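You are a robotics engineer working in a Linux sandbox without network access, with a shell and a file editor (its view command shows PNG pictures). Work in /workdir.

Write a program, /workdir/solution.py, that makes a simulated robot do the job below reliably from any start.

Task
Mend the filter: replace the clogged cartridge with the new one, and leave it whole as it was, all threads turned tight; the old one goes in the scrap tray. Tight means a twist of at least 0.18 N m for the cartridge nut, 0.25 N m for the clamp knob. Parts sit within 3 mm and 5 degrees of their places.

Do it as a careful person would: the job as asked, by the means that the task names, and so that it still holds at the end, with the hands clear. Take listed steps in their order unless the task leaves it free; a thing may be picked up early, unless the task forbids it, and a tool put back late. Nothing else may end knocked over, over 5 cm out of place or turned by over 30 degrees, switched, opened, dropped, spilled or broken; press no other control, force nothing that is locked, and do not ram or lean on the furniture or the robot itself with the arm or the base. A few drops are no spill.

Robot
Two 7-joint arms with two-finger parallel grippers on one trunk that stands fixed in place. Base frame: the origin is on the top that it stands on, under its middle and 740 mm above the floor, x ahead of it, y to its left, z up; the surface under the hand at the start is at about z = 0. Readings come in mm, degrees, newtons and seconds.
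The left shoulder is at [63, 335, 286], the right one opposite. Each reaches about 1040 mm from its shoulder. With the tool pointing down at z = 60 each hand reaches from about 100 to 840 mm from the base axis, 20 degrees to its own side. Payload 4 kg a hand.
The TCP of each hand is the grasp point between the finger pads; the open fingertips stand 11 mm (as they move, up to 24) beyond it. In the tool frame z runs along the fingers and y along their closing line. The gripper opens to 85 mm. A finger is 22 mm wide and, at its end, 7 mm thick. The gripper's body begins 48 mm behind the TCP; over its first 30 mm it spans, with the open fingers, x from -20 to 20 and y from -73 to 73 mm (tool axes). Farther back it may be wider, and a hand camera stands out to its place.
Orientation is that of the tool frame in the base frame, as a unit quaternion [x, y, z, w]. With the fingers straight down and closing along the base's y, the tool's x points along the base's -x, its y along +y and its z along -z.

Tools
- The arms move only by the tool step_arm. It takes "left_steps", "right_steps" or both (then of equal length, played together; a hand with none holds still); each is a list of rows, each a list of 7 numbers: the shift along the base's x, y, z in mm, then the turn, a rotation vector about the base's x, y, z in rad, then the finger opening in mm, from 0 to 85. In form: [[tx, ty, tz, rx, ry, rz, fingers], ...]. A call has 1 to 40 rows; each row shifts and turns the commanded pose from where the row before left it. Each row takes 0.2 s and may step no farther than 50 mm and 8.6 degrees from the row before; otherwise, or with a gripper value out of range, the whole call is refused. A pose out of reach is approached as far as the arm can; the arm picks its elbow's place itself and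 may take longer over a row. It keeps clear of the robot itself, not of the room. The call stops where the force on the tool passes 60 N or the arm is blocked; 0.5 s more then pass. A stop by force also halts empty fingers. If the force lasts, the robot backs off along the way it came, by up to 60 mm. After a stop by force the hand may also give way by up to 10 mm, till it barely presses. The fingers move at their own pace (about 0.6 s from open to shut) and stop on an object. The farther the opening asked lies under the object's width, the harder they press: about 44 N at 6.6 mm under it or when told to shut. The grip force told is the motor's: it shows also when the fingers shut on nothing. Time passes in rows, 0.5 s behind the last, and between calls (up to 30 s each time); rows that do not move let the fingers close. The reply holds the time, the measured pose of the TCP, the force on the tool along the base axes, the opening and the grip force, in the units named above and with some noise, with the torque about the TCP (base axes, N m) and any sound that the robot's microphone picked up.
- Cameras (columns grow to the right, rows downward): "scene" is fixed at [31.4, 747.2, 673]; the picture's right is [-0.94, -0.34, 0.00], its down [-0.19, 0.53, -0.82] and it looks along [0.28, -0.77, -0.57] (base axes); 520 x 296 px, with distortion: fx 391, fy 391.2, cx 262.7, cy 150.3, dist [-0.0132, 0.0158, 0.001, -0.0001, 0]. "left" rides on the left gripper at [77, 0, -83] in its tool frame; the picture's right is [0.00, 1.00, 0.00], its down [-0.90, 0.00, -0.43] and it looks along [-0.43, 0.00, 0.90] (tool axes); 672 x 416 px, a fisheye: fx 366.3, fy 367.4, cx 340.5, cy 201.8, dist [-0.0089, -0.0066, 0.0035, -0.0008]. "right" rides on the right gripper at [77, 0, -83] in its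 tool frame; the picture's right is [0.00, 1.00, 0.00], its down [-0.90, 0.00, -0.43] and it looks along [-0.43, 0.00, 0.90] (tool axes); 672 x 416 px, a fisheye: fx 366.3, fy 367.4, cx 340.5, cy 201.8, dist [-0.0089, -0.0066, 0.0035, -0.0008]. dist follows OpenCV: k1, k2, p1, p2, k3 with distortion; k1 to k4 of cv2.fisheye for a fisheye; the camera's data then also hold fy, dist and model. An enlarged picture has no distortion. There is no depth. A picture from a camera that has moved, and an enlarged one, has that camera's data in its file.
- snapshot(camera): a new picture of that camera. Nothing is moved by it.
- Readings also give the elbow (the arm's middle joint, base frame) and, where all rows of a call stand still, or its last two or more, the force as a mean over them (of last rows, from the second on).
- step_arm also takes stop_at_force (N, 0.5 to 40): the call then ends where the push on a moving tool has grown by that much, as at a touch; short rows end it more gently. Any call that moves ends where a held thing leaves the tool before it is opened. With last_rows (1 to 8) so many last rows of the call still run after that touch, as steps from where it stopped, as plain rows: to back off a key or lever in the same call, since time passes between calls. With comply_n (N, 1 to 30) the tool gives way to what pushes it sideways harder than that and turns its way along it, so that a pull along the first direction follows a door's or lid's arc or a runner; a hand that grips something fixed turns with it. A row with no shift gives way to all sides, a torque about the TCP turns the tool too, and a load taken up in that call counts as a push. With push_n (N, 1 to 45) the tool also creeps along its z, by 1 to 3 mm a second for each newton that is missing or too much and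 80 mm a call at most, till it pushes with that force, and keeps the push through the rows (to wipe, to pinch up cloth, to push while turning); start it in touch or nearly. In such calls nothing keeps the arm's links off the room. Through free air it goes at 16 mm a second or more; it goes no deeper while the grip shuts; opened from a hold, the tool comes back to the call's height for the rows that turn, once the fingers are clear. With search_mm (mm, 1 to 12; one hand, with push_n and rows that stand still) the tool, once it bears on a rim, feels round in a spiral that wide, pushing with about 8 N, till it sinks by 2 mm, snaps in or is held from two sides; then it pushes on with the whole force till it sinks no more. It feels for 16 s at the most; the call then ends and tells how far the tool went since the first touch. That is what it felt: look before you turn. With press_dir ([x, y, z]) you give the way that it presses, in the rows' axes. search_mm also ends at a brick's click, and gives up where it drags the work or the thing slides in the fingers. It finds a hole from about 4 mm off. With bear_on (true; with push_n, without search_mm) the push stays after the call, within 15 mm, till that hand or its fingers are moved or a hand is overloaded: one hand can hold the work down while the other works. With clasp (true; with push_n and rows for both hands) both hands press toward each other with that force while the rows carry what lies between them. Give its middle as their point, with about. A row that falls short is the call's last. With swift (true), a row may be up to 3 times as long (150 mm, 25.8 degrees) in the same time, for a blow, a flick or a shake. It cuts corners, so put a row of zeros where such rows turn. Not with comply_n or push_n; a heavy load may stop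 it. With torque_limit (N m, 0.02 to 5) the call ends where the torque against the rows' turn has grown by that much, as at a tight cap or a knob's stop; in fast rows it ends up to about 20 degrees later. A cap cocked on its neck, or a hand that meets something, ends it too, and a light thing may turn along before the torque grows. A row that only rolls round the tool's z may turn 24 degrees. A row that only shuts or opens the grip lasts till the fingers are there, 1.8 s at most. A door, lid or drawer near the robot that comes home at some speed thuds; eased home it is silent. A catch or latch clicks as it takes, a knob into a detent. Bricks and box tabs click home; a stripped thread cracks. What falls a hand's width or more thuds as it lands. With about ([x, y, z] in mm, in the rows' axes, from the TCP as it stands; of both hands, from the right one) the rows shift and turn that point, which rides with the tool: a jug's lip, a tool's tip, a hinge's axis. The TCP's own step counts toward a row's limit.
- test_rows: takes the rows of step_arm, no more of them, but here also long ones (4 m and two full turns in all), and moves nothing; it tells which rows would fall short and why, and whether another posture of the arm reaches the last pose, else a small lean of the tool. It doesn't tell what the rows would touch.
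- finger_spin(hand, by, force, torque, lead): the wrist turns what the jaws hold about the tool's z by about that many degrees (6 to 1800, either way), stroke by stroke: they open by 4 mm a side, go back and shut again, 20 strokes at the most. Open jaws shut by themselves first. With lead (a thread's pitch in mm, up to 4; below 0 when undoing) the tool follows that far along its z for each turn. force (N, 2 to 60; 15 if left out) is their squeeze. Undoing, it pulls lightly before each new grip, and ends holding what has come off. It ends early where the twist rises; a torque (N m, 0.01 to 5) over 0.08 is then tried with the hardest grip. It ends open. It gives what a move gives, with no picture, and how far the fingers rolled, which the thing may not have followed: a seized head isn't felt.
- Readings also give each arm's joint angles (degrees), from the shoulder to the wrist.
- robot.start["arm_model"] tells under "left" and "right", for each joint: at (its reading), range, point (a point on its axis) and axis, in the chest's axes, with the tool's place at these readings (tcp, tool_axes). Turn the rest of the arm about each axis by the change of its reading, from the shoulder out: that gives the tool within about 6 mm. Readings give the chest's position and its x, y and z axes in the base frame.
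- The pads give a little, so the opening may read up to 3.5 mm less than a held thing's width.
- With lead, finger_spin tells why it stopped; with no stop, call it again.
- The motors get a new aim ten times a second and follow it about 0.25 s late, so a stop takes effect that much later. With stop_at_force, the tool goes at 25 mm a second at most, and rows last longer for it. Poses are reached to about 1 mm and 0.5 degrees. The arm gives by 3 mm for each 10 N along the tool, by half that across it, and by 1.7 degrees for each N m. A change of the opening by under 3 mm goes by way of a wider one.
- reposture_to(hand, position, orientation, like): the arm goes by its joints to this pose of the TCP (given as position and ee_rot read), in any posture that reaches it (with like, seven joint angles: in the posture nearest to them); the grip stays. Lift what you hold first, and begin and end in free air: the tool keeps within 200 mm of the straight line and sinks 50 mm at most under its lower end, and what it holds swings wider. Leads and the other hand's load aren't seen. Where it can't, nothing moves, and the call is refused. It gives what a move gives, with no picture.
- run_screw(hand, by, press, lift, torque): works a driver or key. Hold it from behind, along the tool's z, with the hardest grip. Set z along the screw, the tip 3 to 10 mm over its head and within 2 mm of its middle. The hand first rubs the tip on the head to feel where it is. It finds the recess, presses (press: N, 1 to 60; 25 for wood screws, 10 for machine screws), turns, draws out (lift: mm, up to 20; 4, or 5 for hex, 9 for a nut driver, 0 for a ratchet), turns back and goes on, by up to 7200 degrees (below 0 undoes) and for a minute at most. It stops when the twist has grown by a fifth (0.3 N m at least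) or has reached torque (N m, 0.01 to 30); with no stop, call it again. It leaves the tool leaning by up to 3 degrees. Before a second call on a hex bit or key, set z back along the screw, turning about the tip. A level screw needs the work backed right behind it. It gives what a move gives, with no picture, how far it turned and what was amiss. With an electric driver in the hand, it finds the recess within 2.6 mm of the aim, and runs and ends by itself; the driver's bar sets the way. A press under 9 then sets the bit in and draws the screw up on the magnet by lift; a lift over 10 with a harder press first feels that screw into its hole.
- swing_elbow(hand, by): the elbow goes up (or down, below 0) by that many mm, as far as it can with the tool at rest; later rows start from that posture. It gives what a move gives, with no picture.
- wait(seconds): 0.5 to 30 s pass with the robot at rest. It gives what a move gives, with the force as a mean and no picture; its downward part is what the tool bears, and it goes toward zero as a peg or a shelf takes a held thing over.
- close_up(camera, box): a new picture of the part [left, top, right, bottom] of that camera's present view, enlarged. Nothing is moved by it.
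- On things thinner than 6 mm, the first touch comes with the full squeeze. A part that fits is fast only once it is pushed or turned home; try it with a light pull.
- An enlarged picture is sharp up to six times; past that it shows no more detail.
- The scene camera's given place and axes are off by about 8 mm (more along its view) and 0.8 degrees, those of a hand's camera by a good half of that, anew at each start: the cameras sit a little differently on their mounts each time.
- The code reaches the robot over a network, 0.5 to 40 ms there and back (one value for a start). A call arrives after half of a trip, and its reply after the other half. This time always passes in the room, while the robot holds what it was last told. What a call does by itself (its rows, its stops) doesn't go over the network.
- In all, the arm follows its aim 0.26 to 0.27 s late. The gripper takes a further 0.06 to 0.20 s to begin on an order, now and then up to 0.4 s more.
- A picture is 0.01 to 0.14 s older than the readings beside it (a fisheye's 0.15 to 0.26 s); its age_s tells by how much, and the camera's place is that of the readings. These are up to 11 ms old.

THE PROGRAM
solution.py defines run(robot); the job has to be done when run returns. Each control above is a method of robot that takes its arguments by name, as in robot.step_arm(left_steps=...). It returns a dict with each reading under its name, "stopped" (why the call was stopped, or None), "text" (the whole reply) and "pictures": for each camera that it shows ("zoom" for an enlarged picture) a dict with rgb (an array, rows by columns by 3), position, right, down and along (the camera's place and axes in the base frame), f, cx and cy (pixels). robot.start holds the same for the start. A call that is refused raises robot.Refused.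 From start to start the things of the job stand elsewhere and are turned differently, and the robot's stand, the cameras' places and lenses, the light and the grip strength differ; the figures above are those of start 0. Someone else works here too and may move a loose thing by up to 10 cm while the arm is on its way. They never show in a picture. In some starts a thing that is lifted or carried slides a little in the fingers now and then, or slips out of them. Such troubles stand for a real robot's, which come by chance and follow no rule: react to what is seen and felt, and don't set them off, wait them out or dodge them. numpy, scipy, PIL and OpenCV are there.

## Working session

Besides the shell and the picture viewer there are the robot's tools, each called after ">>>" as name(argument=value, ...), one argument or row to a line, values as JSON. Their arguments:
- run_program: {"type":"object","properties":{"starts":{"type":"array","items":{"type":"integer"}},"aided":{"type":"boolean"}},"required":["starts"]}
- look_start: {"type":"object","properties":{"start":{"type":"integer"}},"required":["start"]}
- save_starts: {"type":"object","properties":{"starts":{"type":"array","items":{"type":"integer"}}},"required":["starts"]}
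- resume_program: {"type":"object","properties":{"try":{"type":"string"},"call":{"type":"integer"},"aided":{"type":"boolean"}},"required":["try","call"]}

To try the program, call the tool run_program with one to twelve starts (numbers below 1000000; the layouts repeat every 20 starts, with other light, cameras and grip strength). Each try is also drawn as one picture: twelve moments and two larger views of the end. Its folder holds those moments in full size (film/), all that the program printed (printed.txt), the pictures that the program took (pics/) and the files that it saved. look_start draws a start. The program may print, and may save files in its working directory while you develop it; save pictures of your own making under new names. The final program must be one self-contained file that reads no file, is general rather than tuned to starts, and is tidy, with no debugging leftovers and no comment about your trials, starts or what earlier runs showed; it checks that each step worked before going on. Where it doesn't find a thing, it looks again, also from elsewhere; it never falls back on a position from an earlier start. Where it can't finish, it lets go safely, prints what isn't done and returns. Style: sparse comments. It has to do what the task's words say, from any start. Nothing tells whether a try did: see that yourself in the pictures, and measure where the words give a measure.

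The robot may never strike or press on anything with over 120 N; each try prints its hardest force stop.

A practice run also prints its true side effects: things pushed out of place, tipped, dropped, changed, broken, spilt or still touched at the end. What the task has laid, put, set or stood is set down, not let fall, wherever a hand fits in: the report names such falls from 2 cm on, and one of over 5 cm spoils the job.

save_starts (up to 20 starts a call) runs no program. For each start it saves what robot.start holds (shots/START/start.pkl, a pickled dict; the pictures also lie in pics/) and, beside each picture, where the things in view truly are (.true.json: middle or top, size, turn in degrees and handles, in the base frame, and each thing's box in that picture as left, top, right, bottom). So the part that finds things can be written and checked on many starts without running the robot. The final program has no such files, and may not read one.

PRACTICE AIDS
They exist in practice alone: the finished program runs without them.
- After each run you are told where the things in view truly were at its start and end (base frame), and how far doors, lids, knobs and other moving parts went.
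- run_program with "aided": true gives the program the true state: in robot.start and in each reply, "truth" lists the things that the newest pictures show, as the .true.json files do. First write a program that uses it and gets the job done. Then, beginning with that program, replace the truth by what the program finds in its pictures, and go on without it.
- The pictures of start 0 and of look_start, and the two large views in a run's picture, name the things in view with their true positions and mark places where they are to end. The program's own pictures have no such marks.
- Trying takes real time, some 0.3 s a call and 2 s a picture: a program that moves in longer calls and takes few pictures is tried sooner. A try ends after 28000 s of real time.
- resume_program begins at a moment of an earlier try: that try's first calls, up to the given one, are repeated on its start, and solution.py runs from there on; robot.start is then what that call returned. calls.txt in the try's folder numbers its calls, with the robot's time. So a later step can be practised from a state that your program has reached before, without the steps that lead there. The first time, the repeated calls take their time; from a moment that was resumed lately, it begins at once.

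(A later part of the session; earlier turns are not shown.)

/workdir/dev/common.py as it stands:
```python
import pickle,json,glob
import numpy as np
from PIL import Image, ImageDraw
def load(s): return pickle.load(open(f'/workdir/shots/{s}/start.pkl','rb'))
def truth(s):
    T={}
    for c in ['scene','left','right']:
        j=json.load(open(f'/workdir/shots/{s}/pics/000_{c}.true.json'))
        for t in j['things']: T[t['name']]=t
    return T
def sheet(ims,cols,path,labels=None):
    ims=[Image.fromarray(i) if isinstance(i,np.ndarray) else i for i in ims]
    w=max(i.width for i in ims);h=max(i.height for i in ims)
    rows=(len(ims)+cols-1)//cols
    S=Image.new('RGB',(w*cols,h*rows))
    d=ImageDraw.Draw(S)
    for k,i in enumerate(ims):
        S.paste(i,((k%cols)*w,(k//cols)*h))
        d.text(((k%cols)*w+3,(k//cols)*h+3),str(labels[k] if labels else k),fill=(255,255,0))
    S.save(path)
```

View /workdir/view/scenes.png

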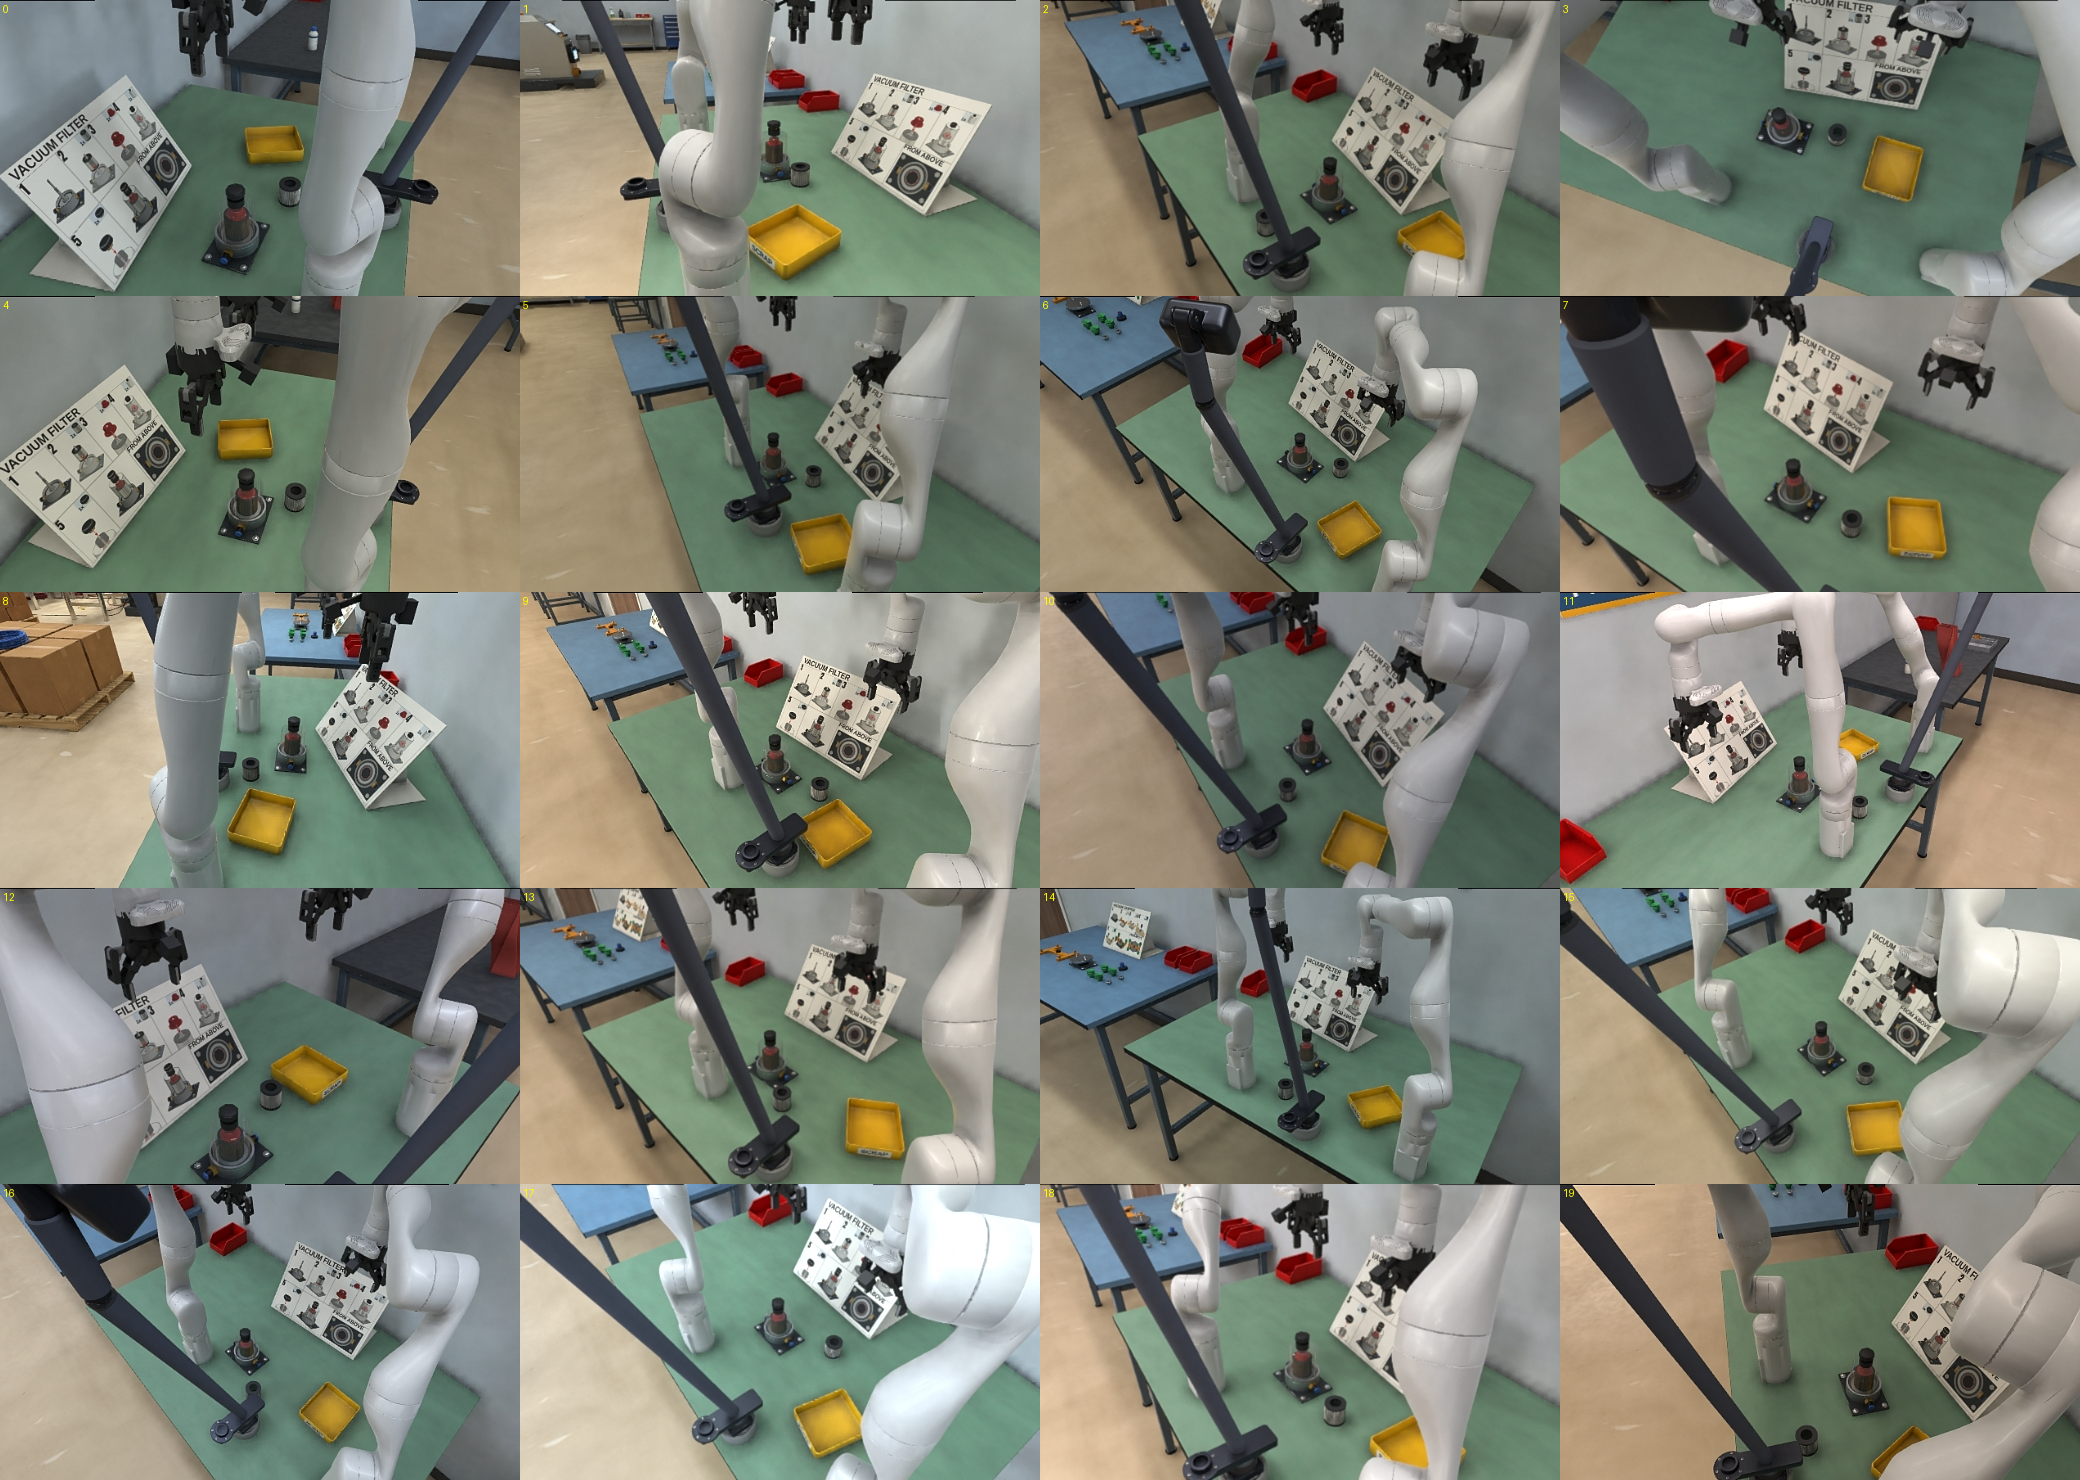

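View /workdir/view/lefts.png

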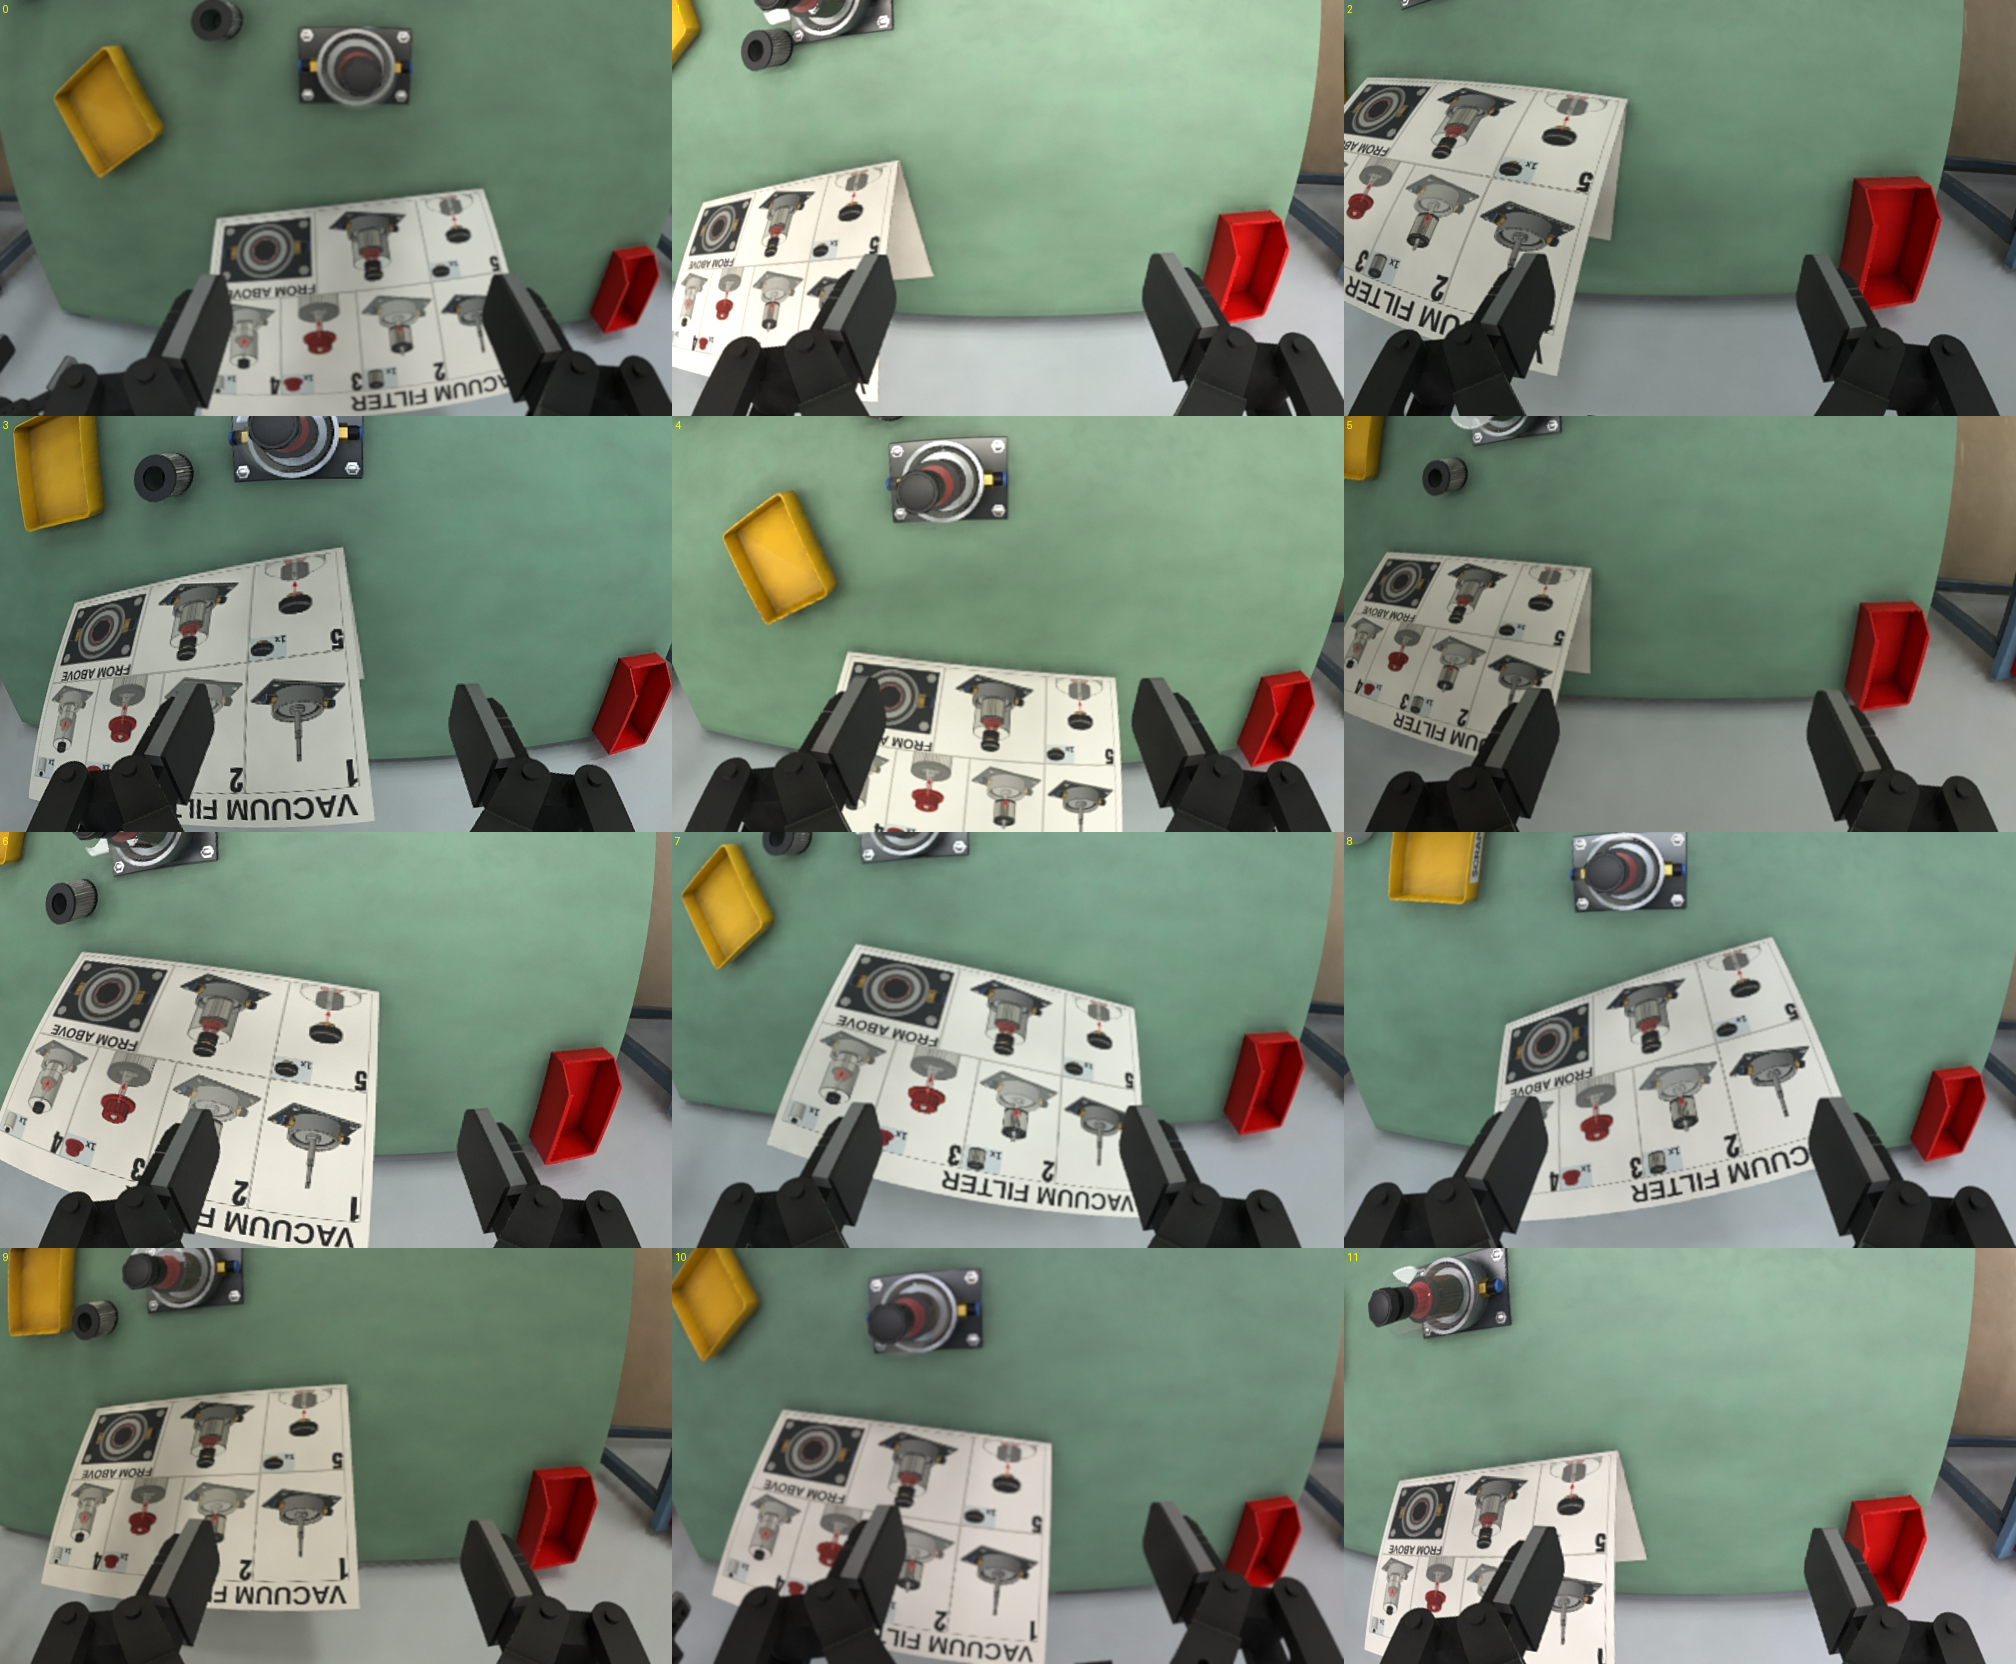

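```bash
cd /workdir; cat > dev/base.py <<'E'
import numpy as np, cv2, pickle
from scipy.spatial.transform import Rotation as Rot
DOWN = Rot.from_quat([0,1,0,0])
def yawed(a, tilt=0): 
    return Rot.from_euler('z',a,degrees=True)*Rot.from_euler('y',-tilt,degrees=True)*DOWN
class Arm:
    def __init__(s, robot, hand):
        s.r=robot; s.h=hand; s.last=robot.start
        s.p=np.array(s.last[hand+'_position'],float); s.R=Rot.from_quat(s.last[hand+'_ee_rot']); s.g=85
    def sync(s):
        s.p=np.array(s.last[s.h+'_position'],float); s.R=Rot.from_quat(s.last[s.h+'_ee_rot'])
    def go(s,p=None,R=None,g=None,step=45,**kw):
        p=s.p if p is None else np.array(p,float); R=s.R if R is None else R
        if g is not None: s.g=g
        d=p-s.p; rv=(R*s.R.inv()).as_rotvec()
        n=int(max(1,np.ceil(np.linalg.norm(d)/step),np.ceil(np.degrees(np.linalg.norm(rv))/8)))
        rows=[[*map(float,d/n),*map(float,rv/n),float(s.g)]]*n
        for i in range(0,n,40):
            s.last=s.r.step_arm(**{s.h+'_steps':rows[i:i+40]},**kw)
            if s.last['stopped']: break
        s.p=p; s.R=R
        if s.last['stopped']: s.sync()
        return s.last
def brief(r,h='left'):
    print(r['clock'],'p',r[h+'_position'],'q',r[h+'_ee_rot'],'F',r[h+'_contact_force'],'T',r[h+'_torque'],'w',r[h+'_gripper_width'],'gf',r[h+'_grip_force'],'J',r[h+'_joint angles'],'stop',r['stopped'],list(r.get('pictures',{})))
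E
cat dev/base.py > solution.py; cat >> solution.py <<'E'
def run(robot):
    a=Arm(robot,'left')
    r=a.go([380,200,330],yawed(0,25)); print(r['text']); print(list(r), list(r.get('pictures',{})))
    r=robot.snapshot(camera='left'); print(r['text']); print(list(r))
    for box in ([100,100,400,400],[300,100,600,400]):
        r=robot.close_up(camera='left',box=box); print(r['text']); print({k:(v if k!='rgb' else v.shape) for k,v in r['pictures']['zoom'].items()})
    brief(a.go([300,200,260],yawed(0)))
    robot.snapshot(camera='left')
    robot.close_up(camera='left',box=[230,50,450,270])
    brief(a.go([285,200,200],yawed(0)))
    robot.snapshot(camera='left')
    robot.close_up(camera='left',box=[230,50,450,270])
    brief(a.go([250,200,260],yawed(0)))
    brief(a.go([230,200,200],yawed(0,25)))
    robot.snapshot(camera='left')
    robot.close_up(camera='left',box=[230,100,450,320])
    brief(a.go([217,23,250],yawed(0)))
    brief(a.go([217,23,130],yawed(0)))
    robot.snapshot(camera='left')
    robot.close_up(camera='left',box=[250,80,430,260])
    robot.close_up(camera='scene',box=[195,175,275,280])
E
```

```text
(no output)
```

>>> run_program(
  starts=[0],
  aided=true,
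)

```text
start 0: the program ran to its end; ended at 9 s after 19 calls; force stops 0; side effects: none; picture: runs/002_start0/film.png
truly, at the start (base frame, mm): new cartridge middle [217.0, 23.0, 28.0], turned 171.0 degrees; filter cover middle [285.0, 200.0, 85.0], turned -90.0 degrees; cartridge nut middle [285.0, 200.0, 98.0], turned -90.0 degrees; clamp knob middle [285.0, 200.0, 147.0], turned -90.0 degrees; clogged cartridge middle [285.0, 200.0, 62.0], turned -90.0 degrees; scrap top [328.0, -177.0, 4.0], turned -64.0 degrees; scrap tray middle [328.0, -177.0, 20.0], turned -64.0 degrees; leaflet middle [583.0, 206.0, 133.0], turned -83.0 degrees
truly, at the end (base frame, mm): new cartridge middle [217.0, 23.0, 28.0], turned 171.0 degrees; filter cover middle [285.0, 200.0, 85.0], turned -90.0 degrees; cartridge nut middle [285.0, 200.0, 98.0], turned -90.0 degrees; clamp knob middle [285.0, 200.0, 147.0], turned -90.0 degrees; clogged cartridge middle [285.0, 200.0, 62.0], turned -90.0 degrees; scrap top [328.0, -177.0, 4.0], turned -64.0 degrees; scrap tray middle [328.0, -177.0, 20.0], turned -64.0 degrees; leaflet middle [583.0, 206.0, 133.0], turned -83.0 degrees
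0]
right_contact_force: [0.0, -0.2, -0.5]
right_torque: [-0.01, -0.01, -0.04]
right_gripper_width: 85.2
right_grip_force: 0.1
right_joint angles: [25.6, 22.7, -12.6, 66.4, 4.8, 91.3, 142.9]
right_elbow: [206.2, -264.7, 675.2]
left joints allow a turn about the tool's z of: [40.0, -360.0]
chest position: [-0.1, -0.1, 285.7]
chest axes: [[1.0, 0.0, 0.0], [0.0, 1.0, 0.0], [0.0, 0.0, 1.0]]
['stopped', 'text', 'clock', 'left_position', 'left_ee_rot', 'left_contact_force', 'left_torque', 'left_gripper_width', 'left_grip_force', 'left_joint angles', 'left_elbow', 'right_position', 'right_ee_rot', 'right_contact_force', 'right_torque', 'right_gripper_width', 'right_grip_force', 'right_joint angles', 'right_elbow', "left joints allow a turn about the tool's z of", 'chest position', 'chest axes', 'truth', 'pictures'] []
taken
['stopped', 'text', 'taken', 'truth', 'pictures']
1.71 times; it has an f, cx and cy of its own
{'position': array([276.1, 200.3, 372.9]), 'right': array([ 0.0012,  1.    , -0.0034]), 'down': array([0.6394, 0.0018, 0.7688]), 'along': array([ 0.7688, -0.0032, -0.6394]), 'f': 624.9, 'cx': 557.7, 'cy': 212.4, 'age_s': 0.213, 'rgb': (672, 672, 3)}
1.63 times; it has an f, cx and cy of its own
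{'position': array([276. , 200.3, 372.8]), 'right': array([ 0.0013,  1.    , -0.0036]), 'down': array([0.6391, 0.0018, 0.7691]), 'along': array([ 0.769 , -0.0034, -0.6391]), 'f': 597.4, 'cx': 73.8, 'cy': 212.7, 'age_s': 0.23, 'rgb': (672, 672, 3)}
2.9 p [300.1, 199.3, 260.0] q [-0.001, 1.0, 0.002, 0.001] F [0.2, -0.6, 0.7] T [0.02, 0.01, 0.05] w 85.3 gf 0.1 J [32.1, -1.4, 3.5, 117.2, 0.3, 64.2, 151.2] stop None []
3.9 p [285.7, 199.9, 199.4] q [0.0, 1.0, 0.003, 0.0] F [-0.1, -0.1, 0.0] T [0.01, -0.01, 0.0] w 85.3 gf 0.0 J [32.3, 2.2, 2.5, 126.7, 0.1, 51.3, 150.1] stop None []
4.9 p [249.6, 198.9, 260.3] q [-0.001, 1.0, 0.001, 0.003] F [-0.7, -0.5, -1.0] T [0.0, 0.03, 0.01] w 85.3 gf 0.1 J [34.2, -7.5, -0.4, 122.6, 0.2, 64.8, 145.3] stop None []
6.5 p [230.4, 200.0, 199.9] q [-0.001, 0.977, 0.002, 0.215] F [0.1, 0.3, 0.0] T [-0.01, -0.03, 0.02] w 85.3 gf 0.1 J [12.1, -18.3, -42.6, 144.8, 14.1, 35.3, 114.5] stop None []
8.1 p [217.1, 23.1, 250.3] q [-0.001, 1.0, 0.002, 0.0] F [-0.5, -0.2, -0.5] T [0.07, -0.02, 0.0] w 85.3 gf 0.0 J [21.1, 14.8, -51.1, 106.6, 12.8, 64.8, 103.0] stop None []
9.2 p [215.8, 24.3, 129.4] q [-0.002, 1.0, 0.003, -0.002] F [0.2, -0.5, -0.2] T [-0.02, -0.05, -0.03] w 85.3 gf 0.1 J [30.5, 26.7, -43.1, 119.2, 26.1, 44.1, 89.9] stop None []
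```

```bash
cd /workdir; ls -R runs | head -80; cat runs/002_start0/calls.txt; head -30 runs/002_start0/printed.txt; cd dev; python3 -c "
from common import *
fs=sorted(glob.glob('../runs/002_start0/pics/*zoom*.png'))
sheet([Image.open(f) for f in fs],3,'../view/a.png',[f[-14:] for f in fs])
fs=sorted(glob.glob('../runs/002_start0/pics/*left*.png'))
sheet([Image.open(f) for f in fs],3,'../view/b.png',[f[-14:] for f in fs])
"
```

```text
runs:
002_start0

runs/002_start0:
calls.txt
film
film.png
pics
printed.txt
solution.py

runs/002_start0/film:
00_0s.png
01_0s.png
02_0s.png
03_6s.png
04_6s.png
05_6s.png
06_6s.png
07_6s.png
08_6s.png
09_9s.png
10_9s.png
11_9s.png

runs/002_start0/pics:
000_left.json
000_left.png
000_right.json
000_right.png
000_scene.json
000_scene.png
002_left.json
002_left.png
003_zoom.json
003_zoom.png
004_zoom.json
004_zoom.png
006_left.json
006_left.png
007_zoom.json
007_zoom.png
009_left.json
009_left.png
010_zoom.json
010_zoom.png
014_left.json
014_left.png
015_zoom.json
015_zoom.png
018_left.json
018_left.png
019_zoom.json
019_zoom.png
020_zoom.json
020_zoom.png
1 1.4 s step_arm
2 1.4 s snapshot
3 1.4 s close_up
4 1.5 s close_up
5 2.9 s step_arm
6 2.9 s snapshot
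7 2.9 s close_up
8 3.9 s step_arm
9 3.9 s snapshot
10 3.9 s close_up
11 4.9 s step_arm
12 6.5 s step_arm
13 6.5 s snapshot
14 6.5 s close_up
15 8.1 s step_arm
16 9.2 s step_arm
17 9.3 s snapshot
18 9.3 s close_up
19 9.3 s close_up
clock: 1.4
left_position: [380.7, 199.9, 329.9]
left_ee_rot: [0.001, 0.977, -0.002, 0.215]
left_contact_force: [-0.2, 0.7, -0.2]
left_torque: [-0.03, 0.03, 0.02]
left_gripper_width: 85.3
left_grip_force: 0.0
left_joint angles: [32.0, -9.7, -1.4, 116.2, 16.2, 53.4, 139.3]
left_elbow: [0.5, 370.9, 703.6]
right_position: [454.3, -70.3, 373.2]
right_ee_rot: [0.0, 1.0, 0.001, 0.0]
right_contact_force: [0.0, -0.2, -0.5]
right_torque: [-0.01, -0.01, -0.04]
right_gripper_width: 85.2
right_grip_force: 0.1
right_joint angles: [25.6, 22.7, -12.6, 66.4, 4.8, 91.3, 142.9]
right_elbow: [206.2, -264.7, 675.2]
left joints allow a turn about the tool's z of: [40.0, -360.0]
chest position: [-0.1, -0.1, 285.7]
chest axes: [[1.0, 0.0, 0.0], [0.0, 1.0, 0.0], [0.0, 0.0, 1.0]]
['stopped', 'text', 'clock', 'left_position', 'left_ee_rot', 'left_contact_force', 'left_torque', 'left_gripper_width', 'left_grip_force', 'left_joint angles', 'left_elbow', 'right_position', 'right_ee_rot', 'right_contact_force', 'right_torque', 'right_gripper_width', 'right_grip_force', 'right_joint angles', 'right_elbow', "left joints allow a turn about the tool's z of", 'chest position', 'chest axes', 'truth', 'pictures'] []
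taken
['stopped', 'text', 'taken', 'truth', 'pictures']
1.71 times; it has an f, cx and cy of its own
{'position': array([276.1, 200.3, 372.9]), 'right': array([ 0.0012,  1.    , -0.0034]), 'down': array([0.6394, 0.0018, 0.7688]), 'along': array([ 0.7688, -0.0032, -0.6394]), 'f': 624.9, 'cx': 557.7, 'cy': 212.4, 'age_s': 0.213, 'rgb': (672, 672, 3)}
1.63 times; it has an f, cx and cy of its own
{'position': array([276. , 200.3, 372.8]), 'right': array([ 0.0013,  1.    , -0.0036]), 'down': array([0.6391, 0.0018, 0.7691]), 'along': array([ 0.769 , -0.0034, -0.6391]), 'f': 597.4, 'cx': 73.8, 'cy': 212.7, 'age_s': 0.23, 'rgb': (672, 672, 3)}
2.9 p [300.1, 199.3, 260.0] q [-0.001, 1.0, 0.002, 0.001] F [0.2, -0.6, 0.7] T [0.02, 0.01, 0.05] w 85.3 gf 0.1 J [32.1, -1.4, 3.5, 117.2, 0.3, 64.2, 151.2] stop None []
3.9 p [285.7, 199.9, 199.4] q [0.0, 1.0, 0.003, 0.0] F [-0.1, -0.1, 0.0] T [0.01, -0.01, 0.0] w 85.3 gf 0.0 J [32.3, 2.2, 2.5, 126.7, 0.1, 51.3, 150.1] stop None []
4.9 p [249.6, 198.9, 260.3] q [-0.001, 1.0, 0.001, 0.003] F [-0.7, -0.5, -1.0] T [0.0, 0.03, 0.01] w 85.3 gf 0.1 J [34.2, -7.5, -0.4, 122.6, 0.2, 64.8, 145.3] stop None []
```

View /workdir/view/a.png

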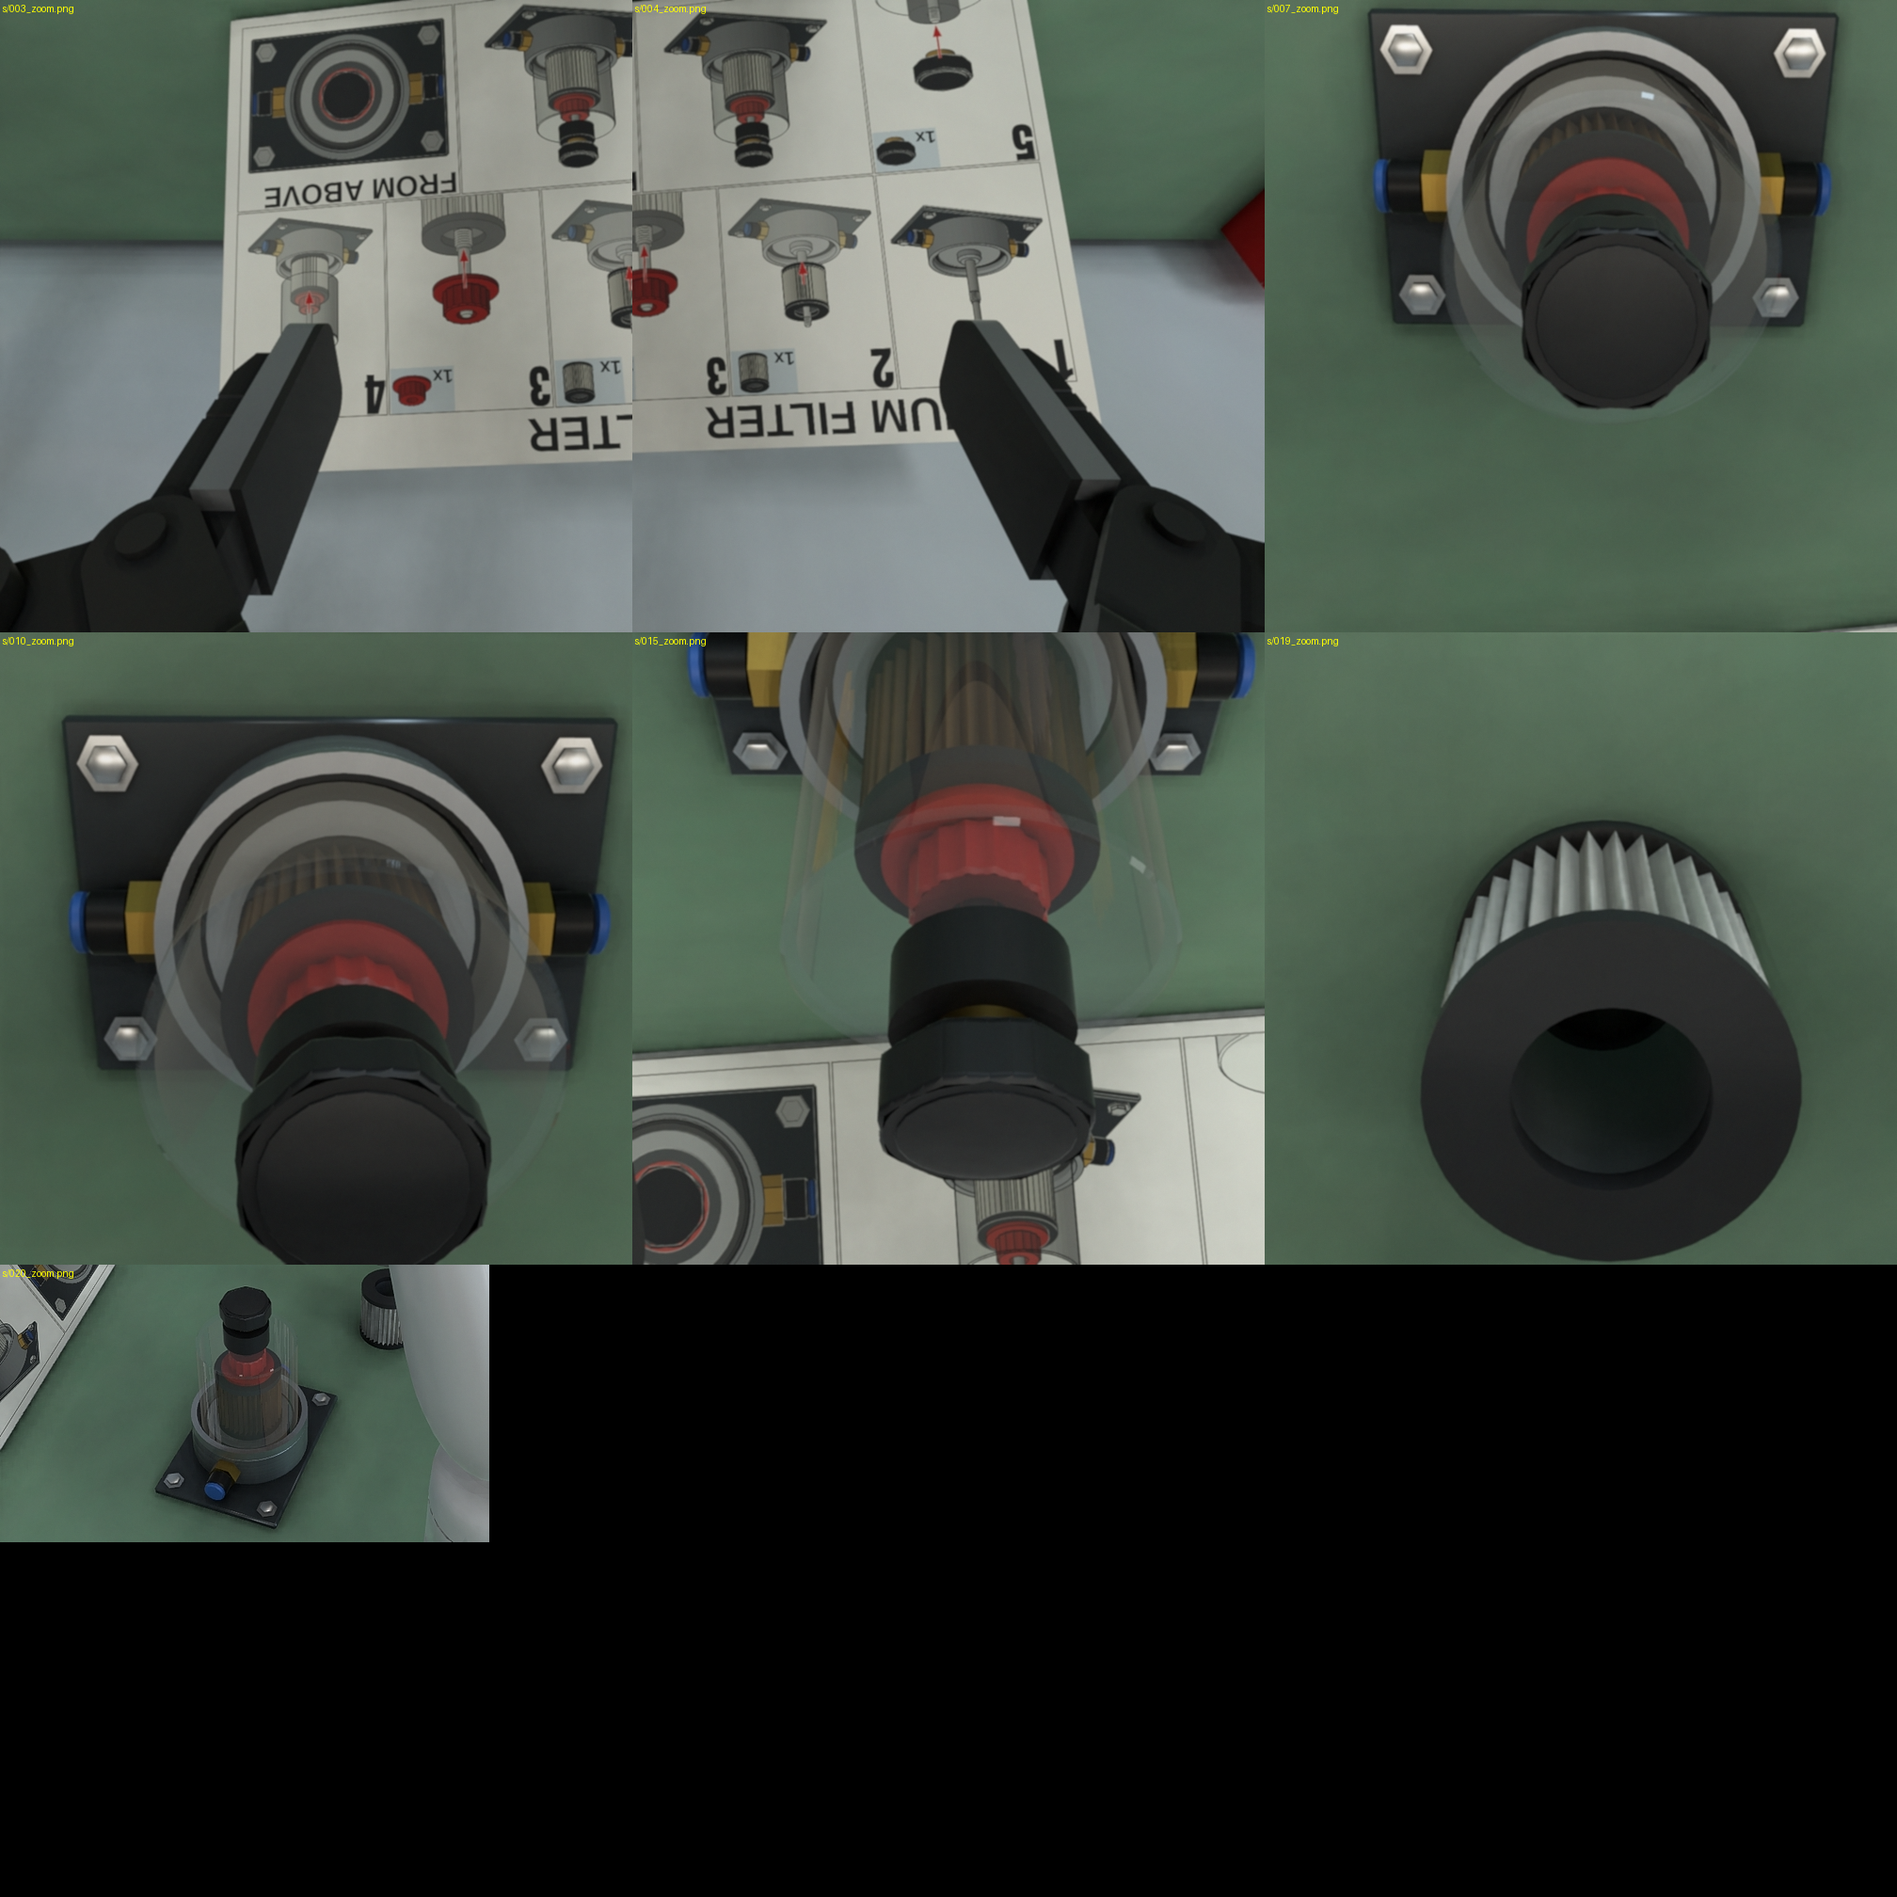

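View /workdir/view/b.png

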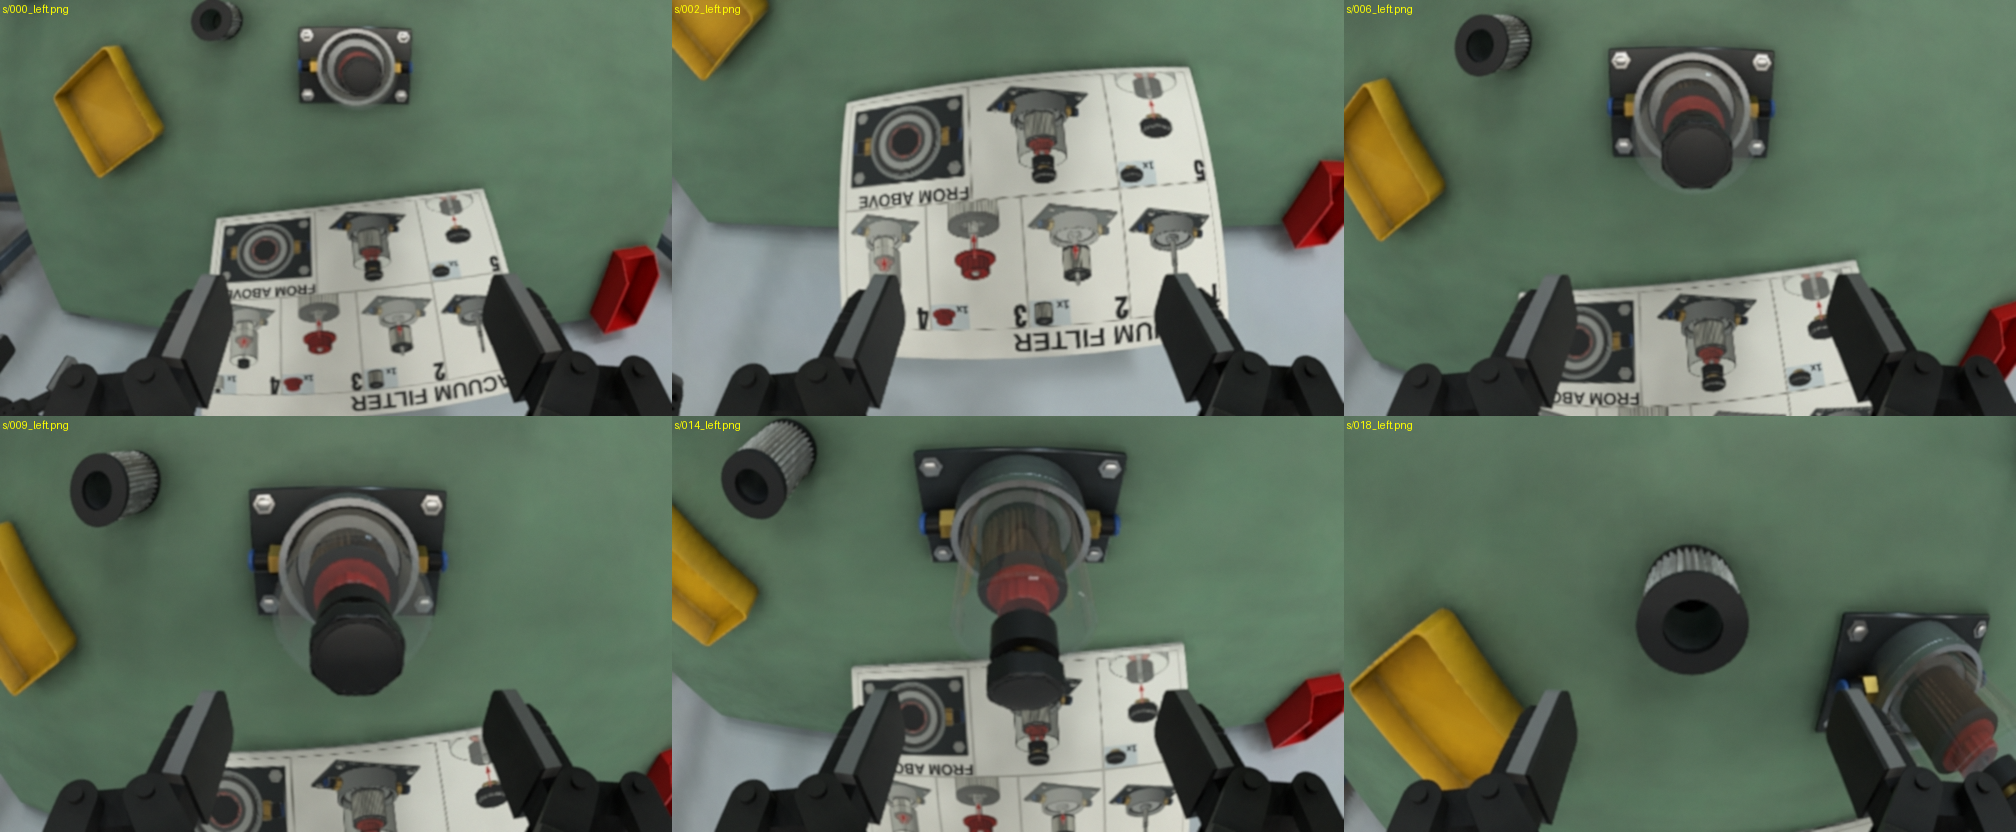

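```bash
cd /workdir; cat >> dev/base.py <<'E'
def extra(r):
    return [l for l in r['text'].split('\n') if not l.startswith(('left_','right_','chest','clock'))]
def show(tag,r,h='right'):
    q=Rot.from_quat(r[h+'_ee_rot']); x=q.apply([-1,0,0])
    print(tag,r['clock'],'p',r[h+'_position'],'yaw %.1f'%np.degrees(np.arctan2(x[1],x[0])),'F',r[h+'_contact_force'],'T',r[h+'_torque'],'w',r[h+'_gripper_width'],'gf',r[h+'_grip_force'],'j7',r[h+'_joint angles'][-1],'stop',r['stopped'],extra(r))
def tr(r,*names):
    for t in r.get('truth',[]):
        if t['name'] in names: print('   truth',t['name'],t.get('centre'),t.get('yaw'),t.get('tilt'),t.get('foot_top_z'))
E
cat dev/base.py > solution.py; cat >> solution.py <<'E'
def run(robot):
    l=Arm(robot,'left'); a=Arm(robot,'right')
    print(robot.start['truth'])
    l.go([330,520,420]); a.last=l.last
    F=np.array([285,200.])
    show('over',a.go([*F,260],yawed(0)))
    show('over',a.go([*F,161],yawed(0),g=60))
    robot.snapshot(camera='right')
    show('grip',a.go(g=30))
    robot.close_up(camera='scene',box=[195,150,275,280])
    robot.snapshot(camera='right')
    show('open',a.go(g=50))
    for i in range(3):
        r=robot.finger_spin(hand='right',by=-360,force=20,lead=-1.0,torque=0.8); show('spin',r); print(list(r))
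        tr(robot.close_up(camera='scene',box=[195,150,275,280]),'clamp knob','filter cover')
E
```

```text
(no output)
```

>>> run_program(
  starts=[0],
  aided=true,
)

```text
start 0: the program ran to its end; ended at 124 s after 14 calls; force stops 0; side effects: none; picture: runs/003_start0/film.png
truly, at the start (base frame, mm): new cartridge middle [217.0, 23.0, 28.0], turned 171.0 degrees; filter cover middle [285.0, 200.0, 85.0], turned -90.0 degrees; cartridge nut middle [285.0, 200.0, 98.0], turned -90.0 degrees; clamp knob middle [285.0, 200.0, 147.0], turned -90.0 degrees; clogged cartridge middle [285.0, 200.0, 62.0], turned -90.0 degrees; scrap top [328.0, -177.0, 4.0], turned -64.0 degrees; scrap tray middle [328.0, -177.0, 20.0], turned -64.0 degrees; leaflet middle [583.0, 206.0, 133.0], turned -83.0 degrees
truly, at the end (base frame, mm): new cartridge middle [217.0, 23.0, 28.0], turned 171.0 degrees; filter cover middle [285.0, 200.0, 85.0], turned -90.0 degrees; cartridge nut middle [285.0, 200.0, 98.0], turned -90.0 degrees; clamp knob middle [285.0, 200.0, 151.0], turned -90.0 degrees; clogged cartridge middle [285.0, 200.0, 62.0], turned -90.0 degrees; scrap top [328.0, -177.0, 4.0], turned -64.0 degrees; leaflet middle [583.0, 206.0, 133.0], turned -83.0 degrees; scrap tray middle [328.0, -177.0, 20.0], turned -64.0 degrees
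 0.03, -0.02] w 40.2 gf 35.8 j7 105.4 stop None ["right joints allow a turn about the tool's z of: [320.0, -90.0]"]
open 9.5 p [285.0, 200.2, 161.3] yaw -0.1 F [-0.5, 0.5, -0.5] T [0.01, 0.02, 0.0] w 50.2 gf 0.1 j7 105.4 stop None ["right joints allow a turn about the tool's z of: [320.0, -90.0]"]
spin 47.4 p [284.2, 200.2, 163.1] yaw -0.2 F [-0.5, 0.0, 0.1] T [0.0, 0.0, 0.0] w 58.4 gf 0.1 j7 99.3 stop None ['fingers rolled: -360.0', 'strokes: 3']
['stopped', 'text', 'clock', 'left_position', 'left_ee_rot', 'left_contact_force', 'left_mean force', 'left_torque', 'left_gripper_width', 'left_grip_force', 'left_joint angles', 'left_elbow', 'right_position', 'right_ee_rot', 'right_contact_force', 'right_mean force', 'right_torque', 'right_gripper_width', 'right_grip_force', 'right_joint angles', 'right_elbow', 'chest position', 'chest axes', 'fingers rolled', 'strokes', 'truth', 'pictures']
   truth filter cover [285.0, 200.0, 85.0] -90.0 0 [34.0, 136.0]
   truth clamp knob [285.0, 200.0, 148.0] -90.0 0 [137.0, 160.0]
spin 86.5 p [284.7, 200.2, 164.1] yaw 0.2 F [1.0, 0.1, 0.7] T [0.0, 0.01, -0.01] w 58.4 gf 0.1 j7 96.7 stop None ['fingers rolled: -360.0', 'strokes: 3']
['stopped', 'text', 'clock', 'left_position', 'left_ee_rot', 'left_contact_force', 'left_mean force', 'left_torque', 'left_gripper_width', 'left_grip_force', 'left_joint angles', 'left_elbow', 'right_position', 'right_ee_rot', 'right_contact_force', 'right_mean force', 'right_torque', 'right_gripper_width', 'right_grip_force', 'right_joint angles', 'right_elbow', 'chest position', 'chest axes', 'fingers rolled', 'strokes', 'truth', 'pictures']
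   truth filter cover [285.0, 200.0, 85.0] -90.0 0 [34.0, 136.0]
   truth clamp knob [285.0, 200.0, 150.0] -90.0 0 [138.0, 161.0]
spin 124.4 p [284.4, 199.9, 166.2] yaw -0.1 F [-0.3, 0.0, -0.6] T [-0.04, -0.02, 0.03] w 58.4 gf 0.1 j7 95.2 stop None ['fingers rolled: -360.0', 'strokes: 3']
['stopped', 'text', 'clock', 'left_position', 'left_ee_rot', 'left_contact_force', 'left_mean force', 'left_torque', 'left_gripper_width', 'left_grip_force', 'left_joint angles', 'left_elbow', 'right_position', 'right_ee_rot', 'right_contact_force', 'right_mean force', 'right_torque', 'right_gripper_width', 'right_grip_force', 'right_joint angles', 'right_elbow', 'chest position', 'chest axes', 'fingers rolled', 'strokes', 'truth', 'pictures']
   truth filter cover [285.0, 200.0, 85.0] -90.0 0 [34.0, 136.0]
   truth clamp knob [285.0, 200.0, 151.0] -90.0 0 [140.0, 162.0]
```

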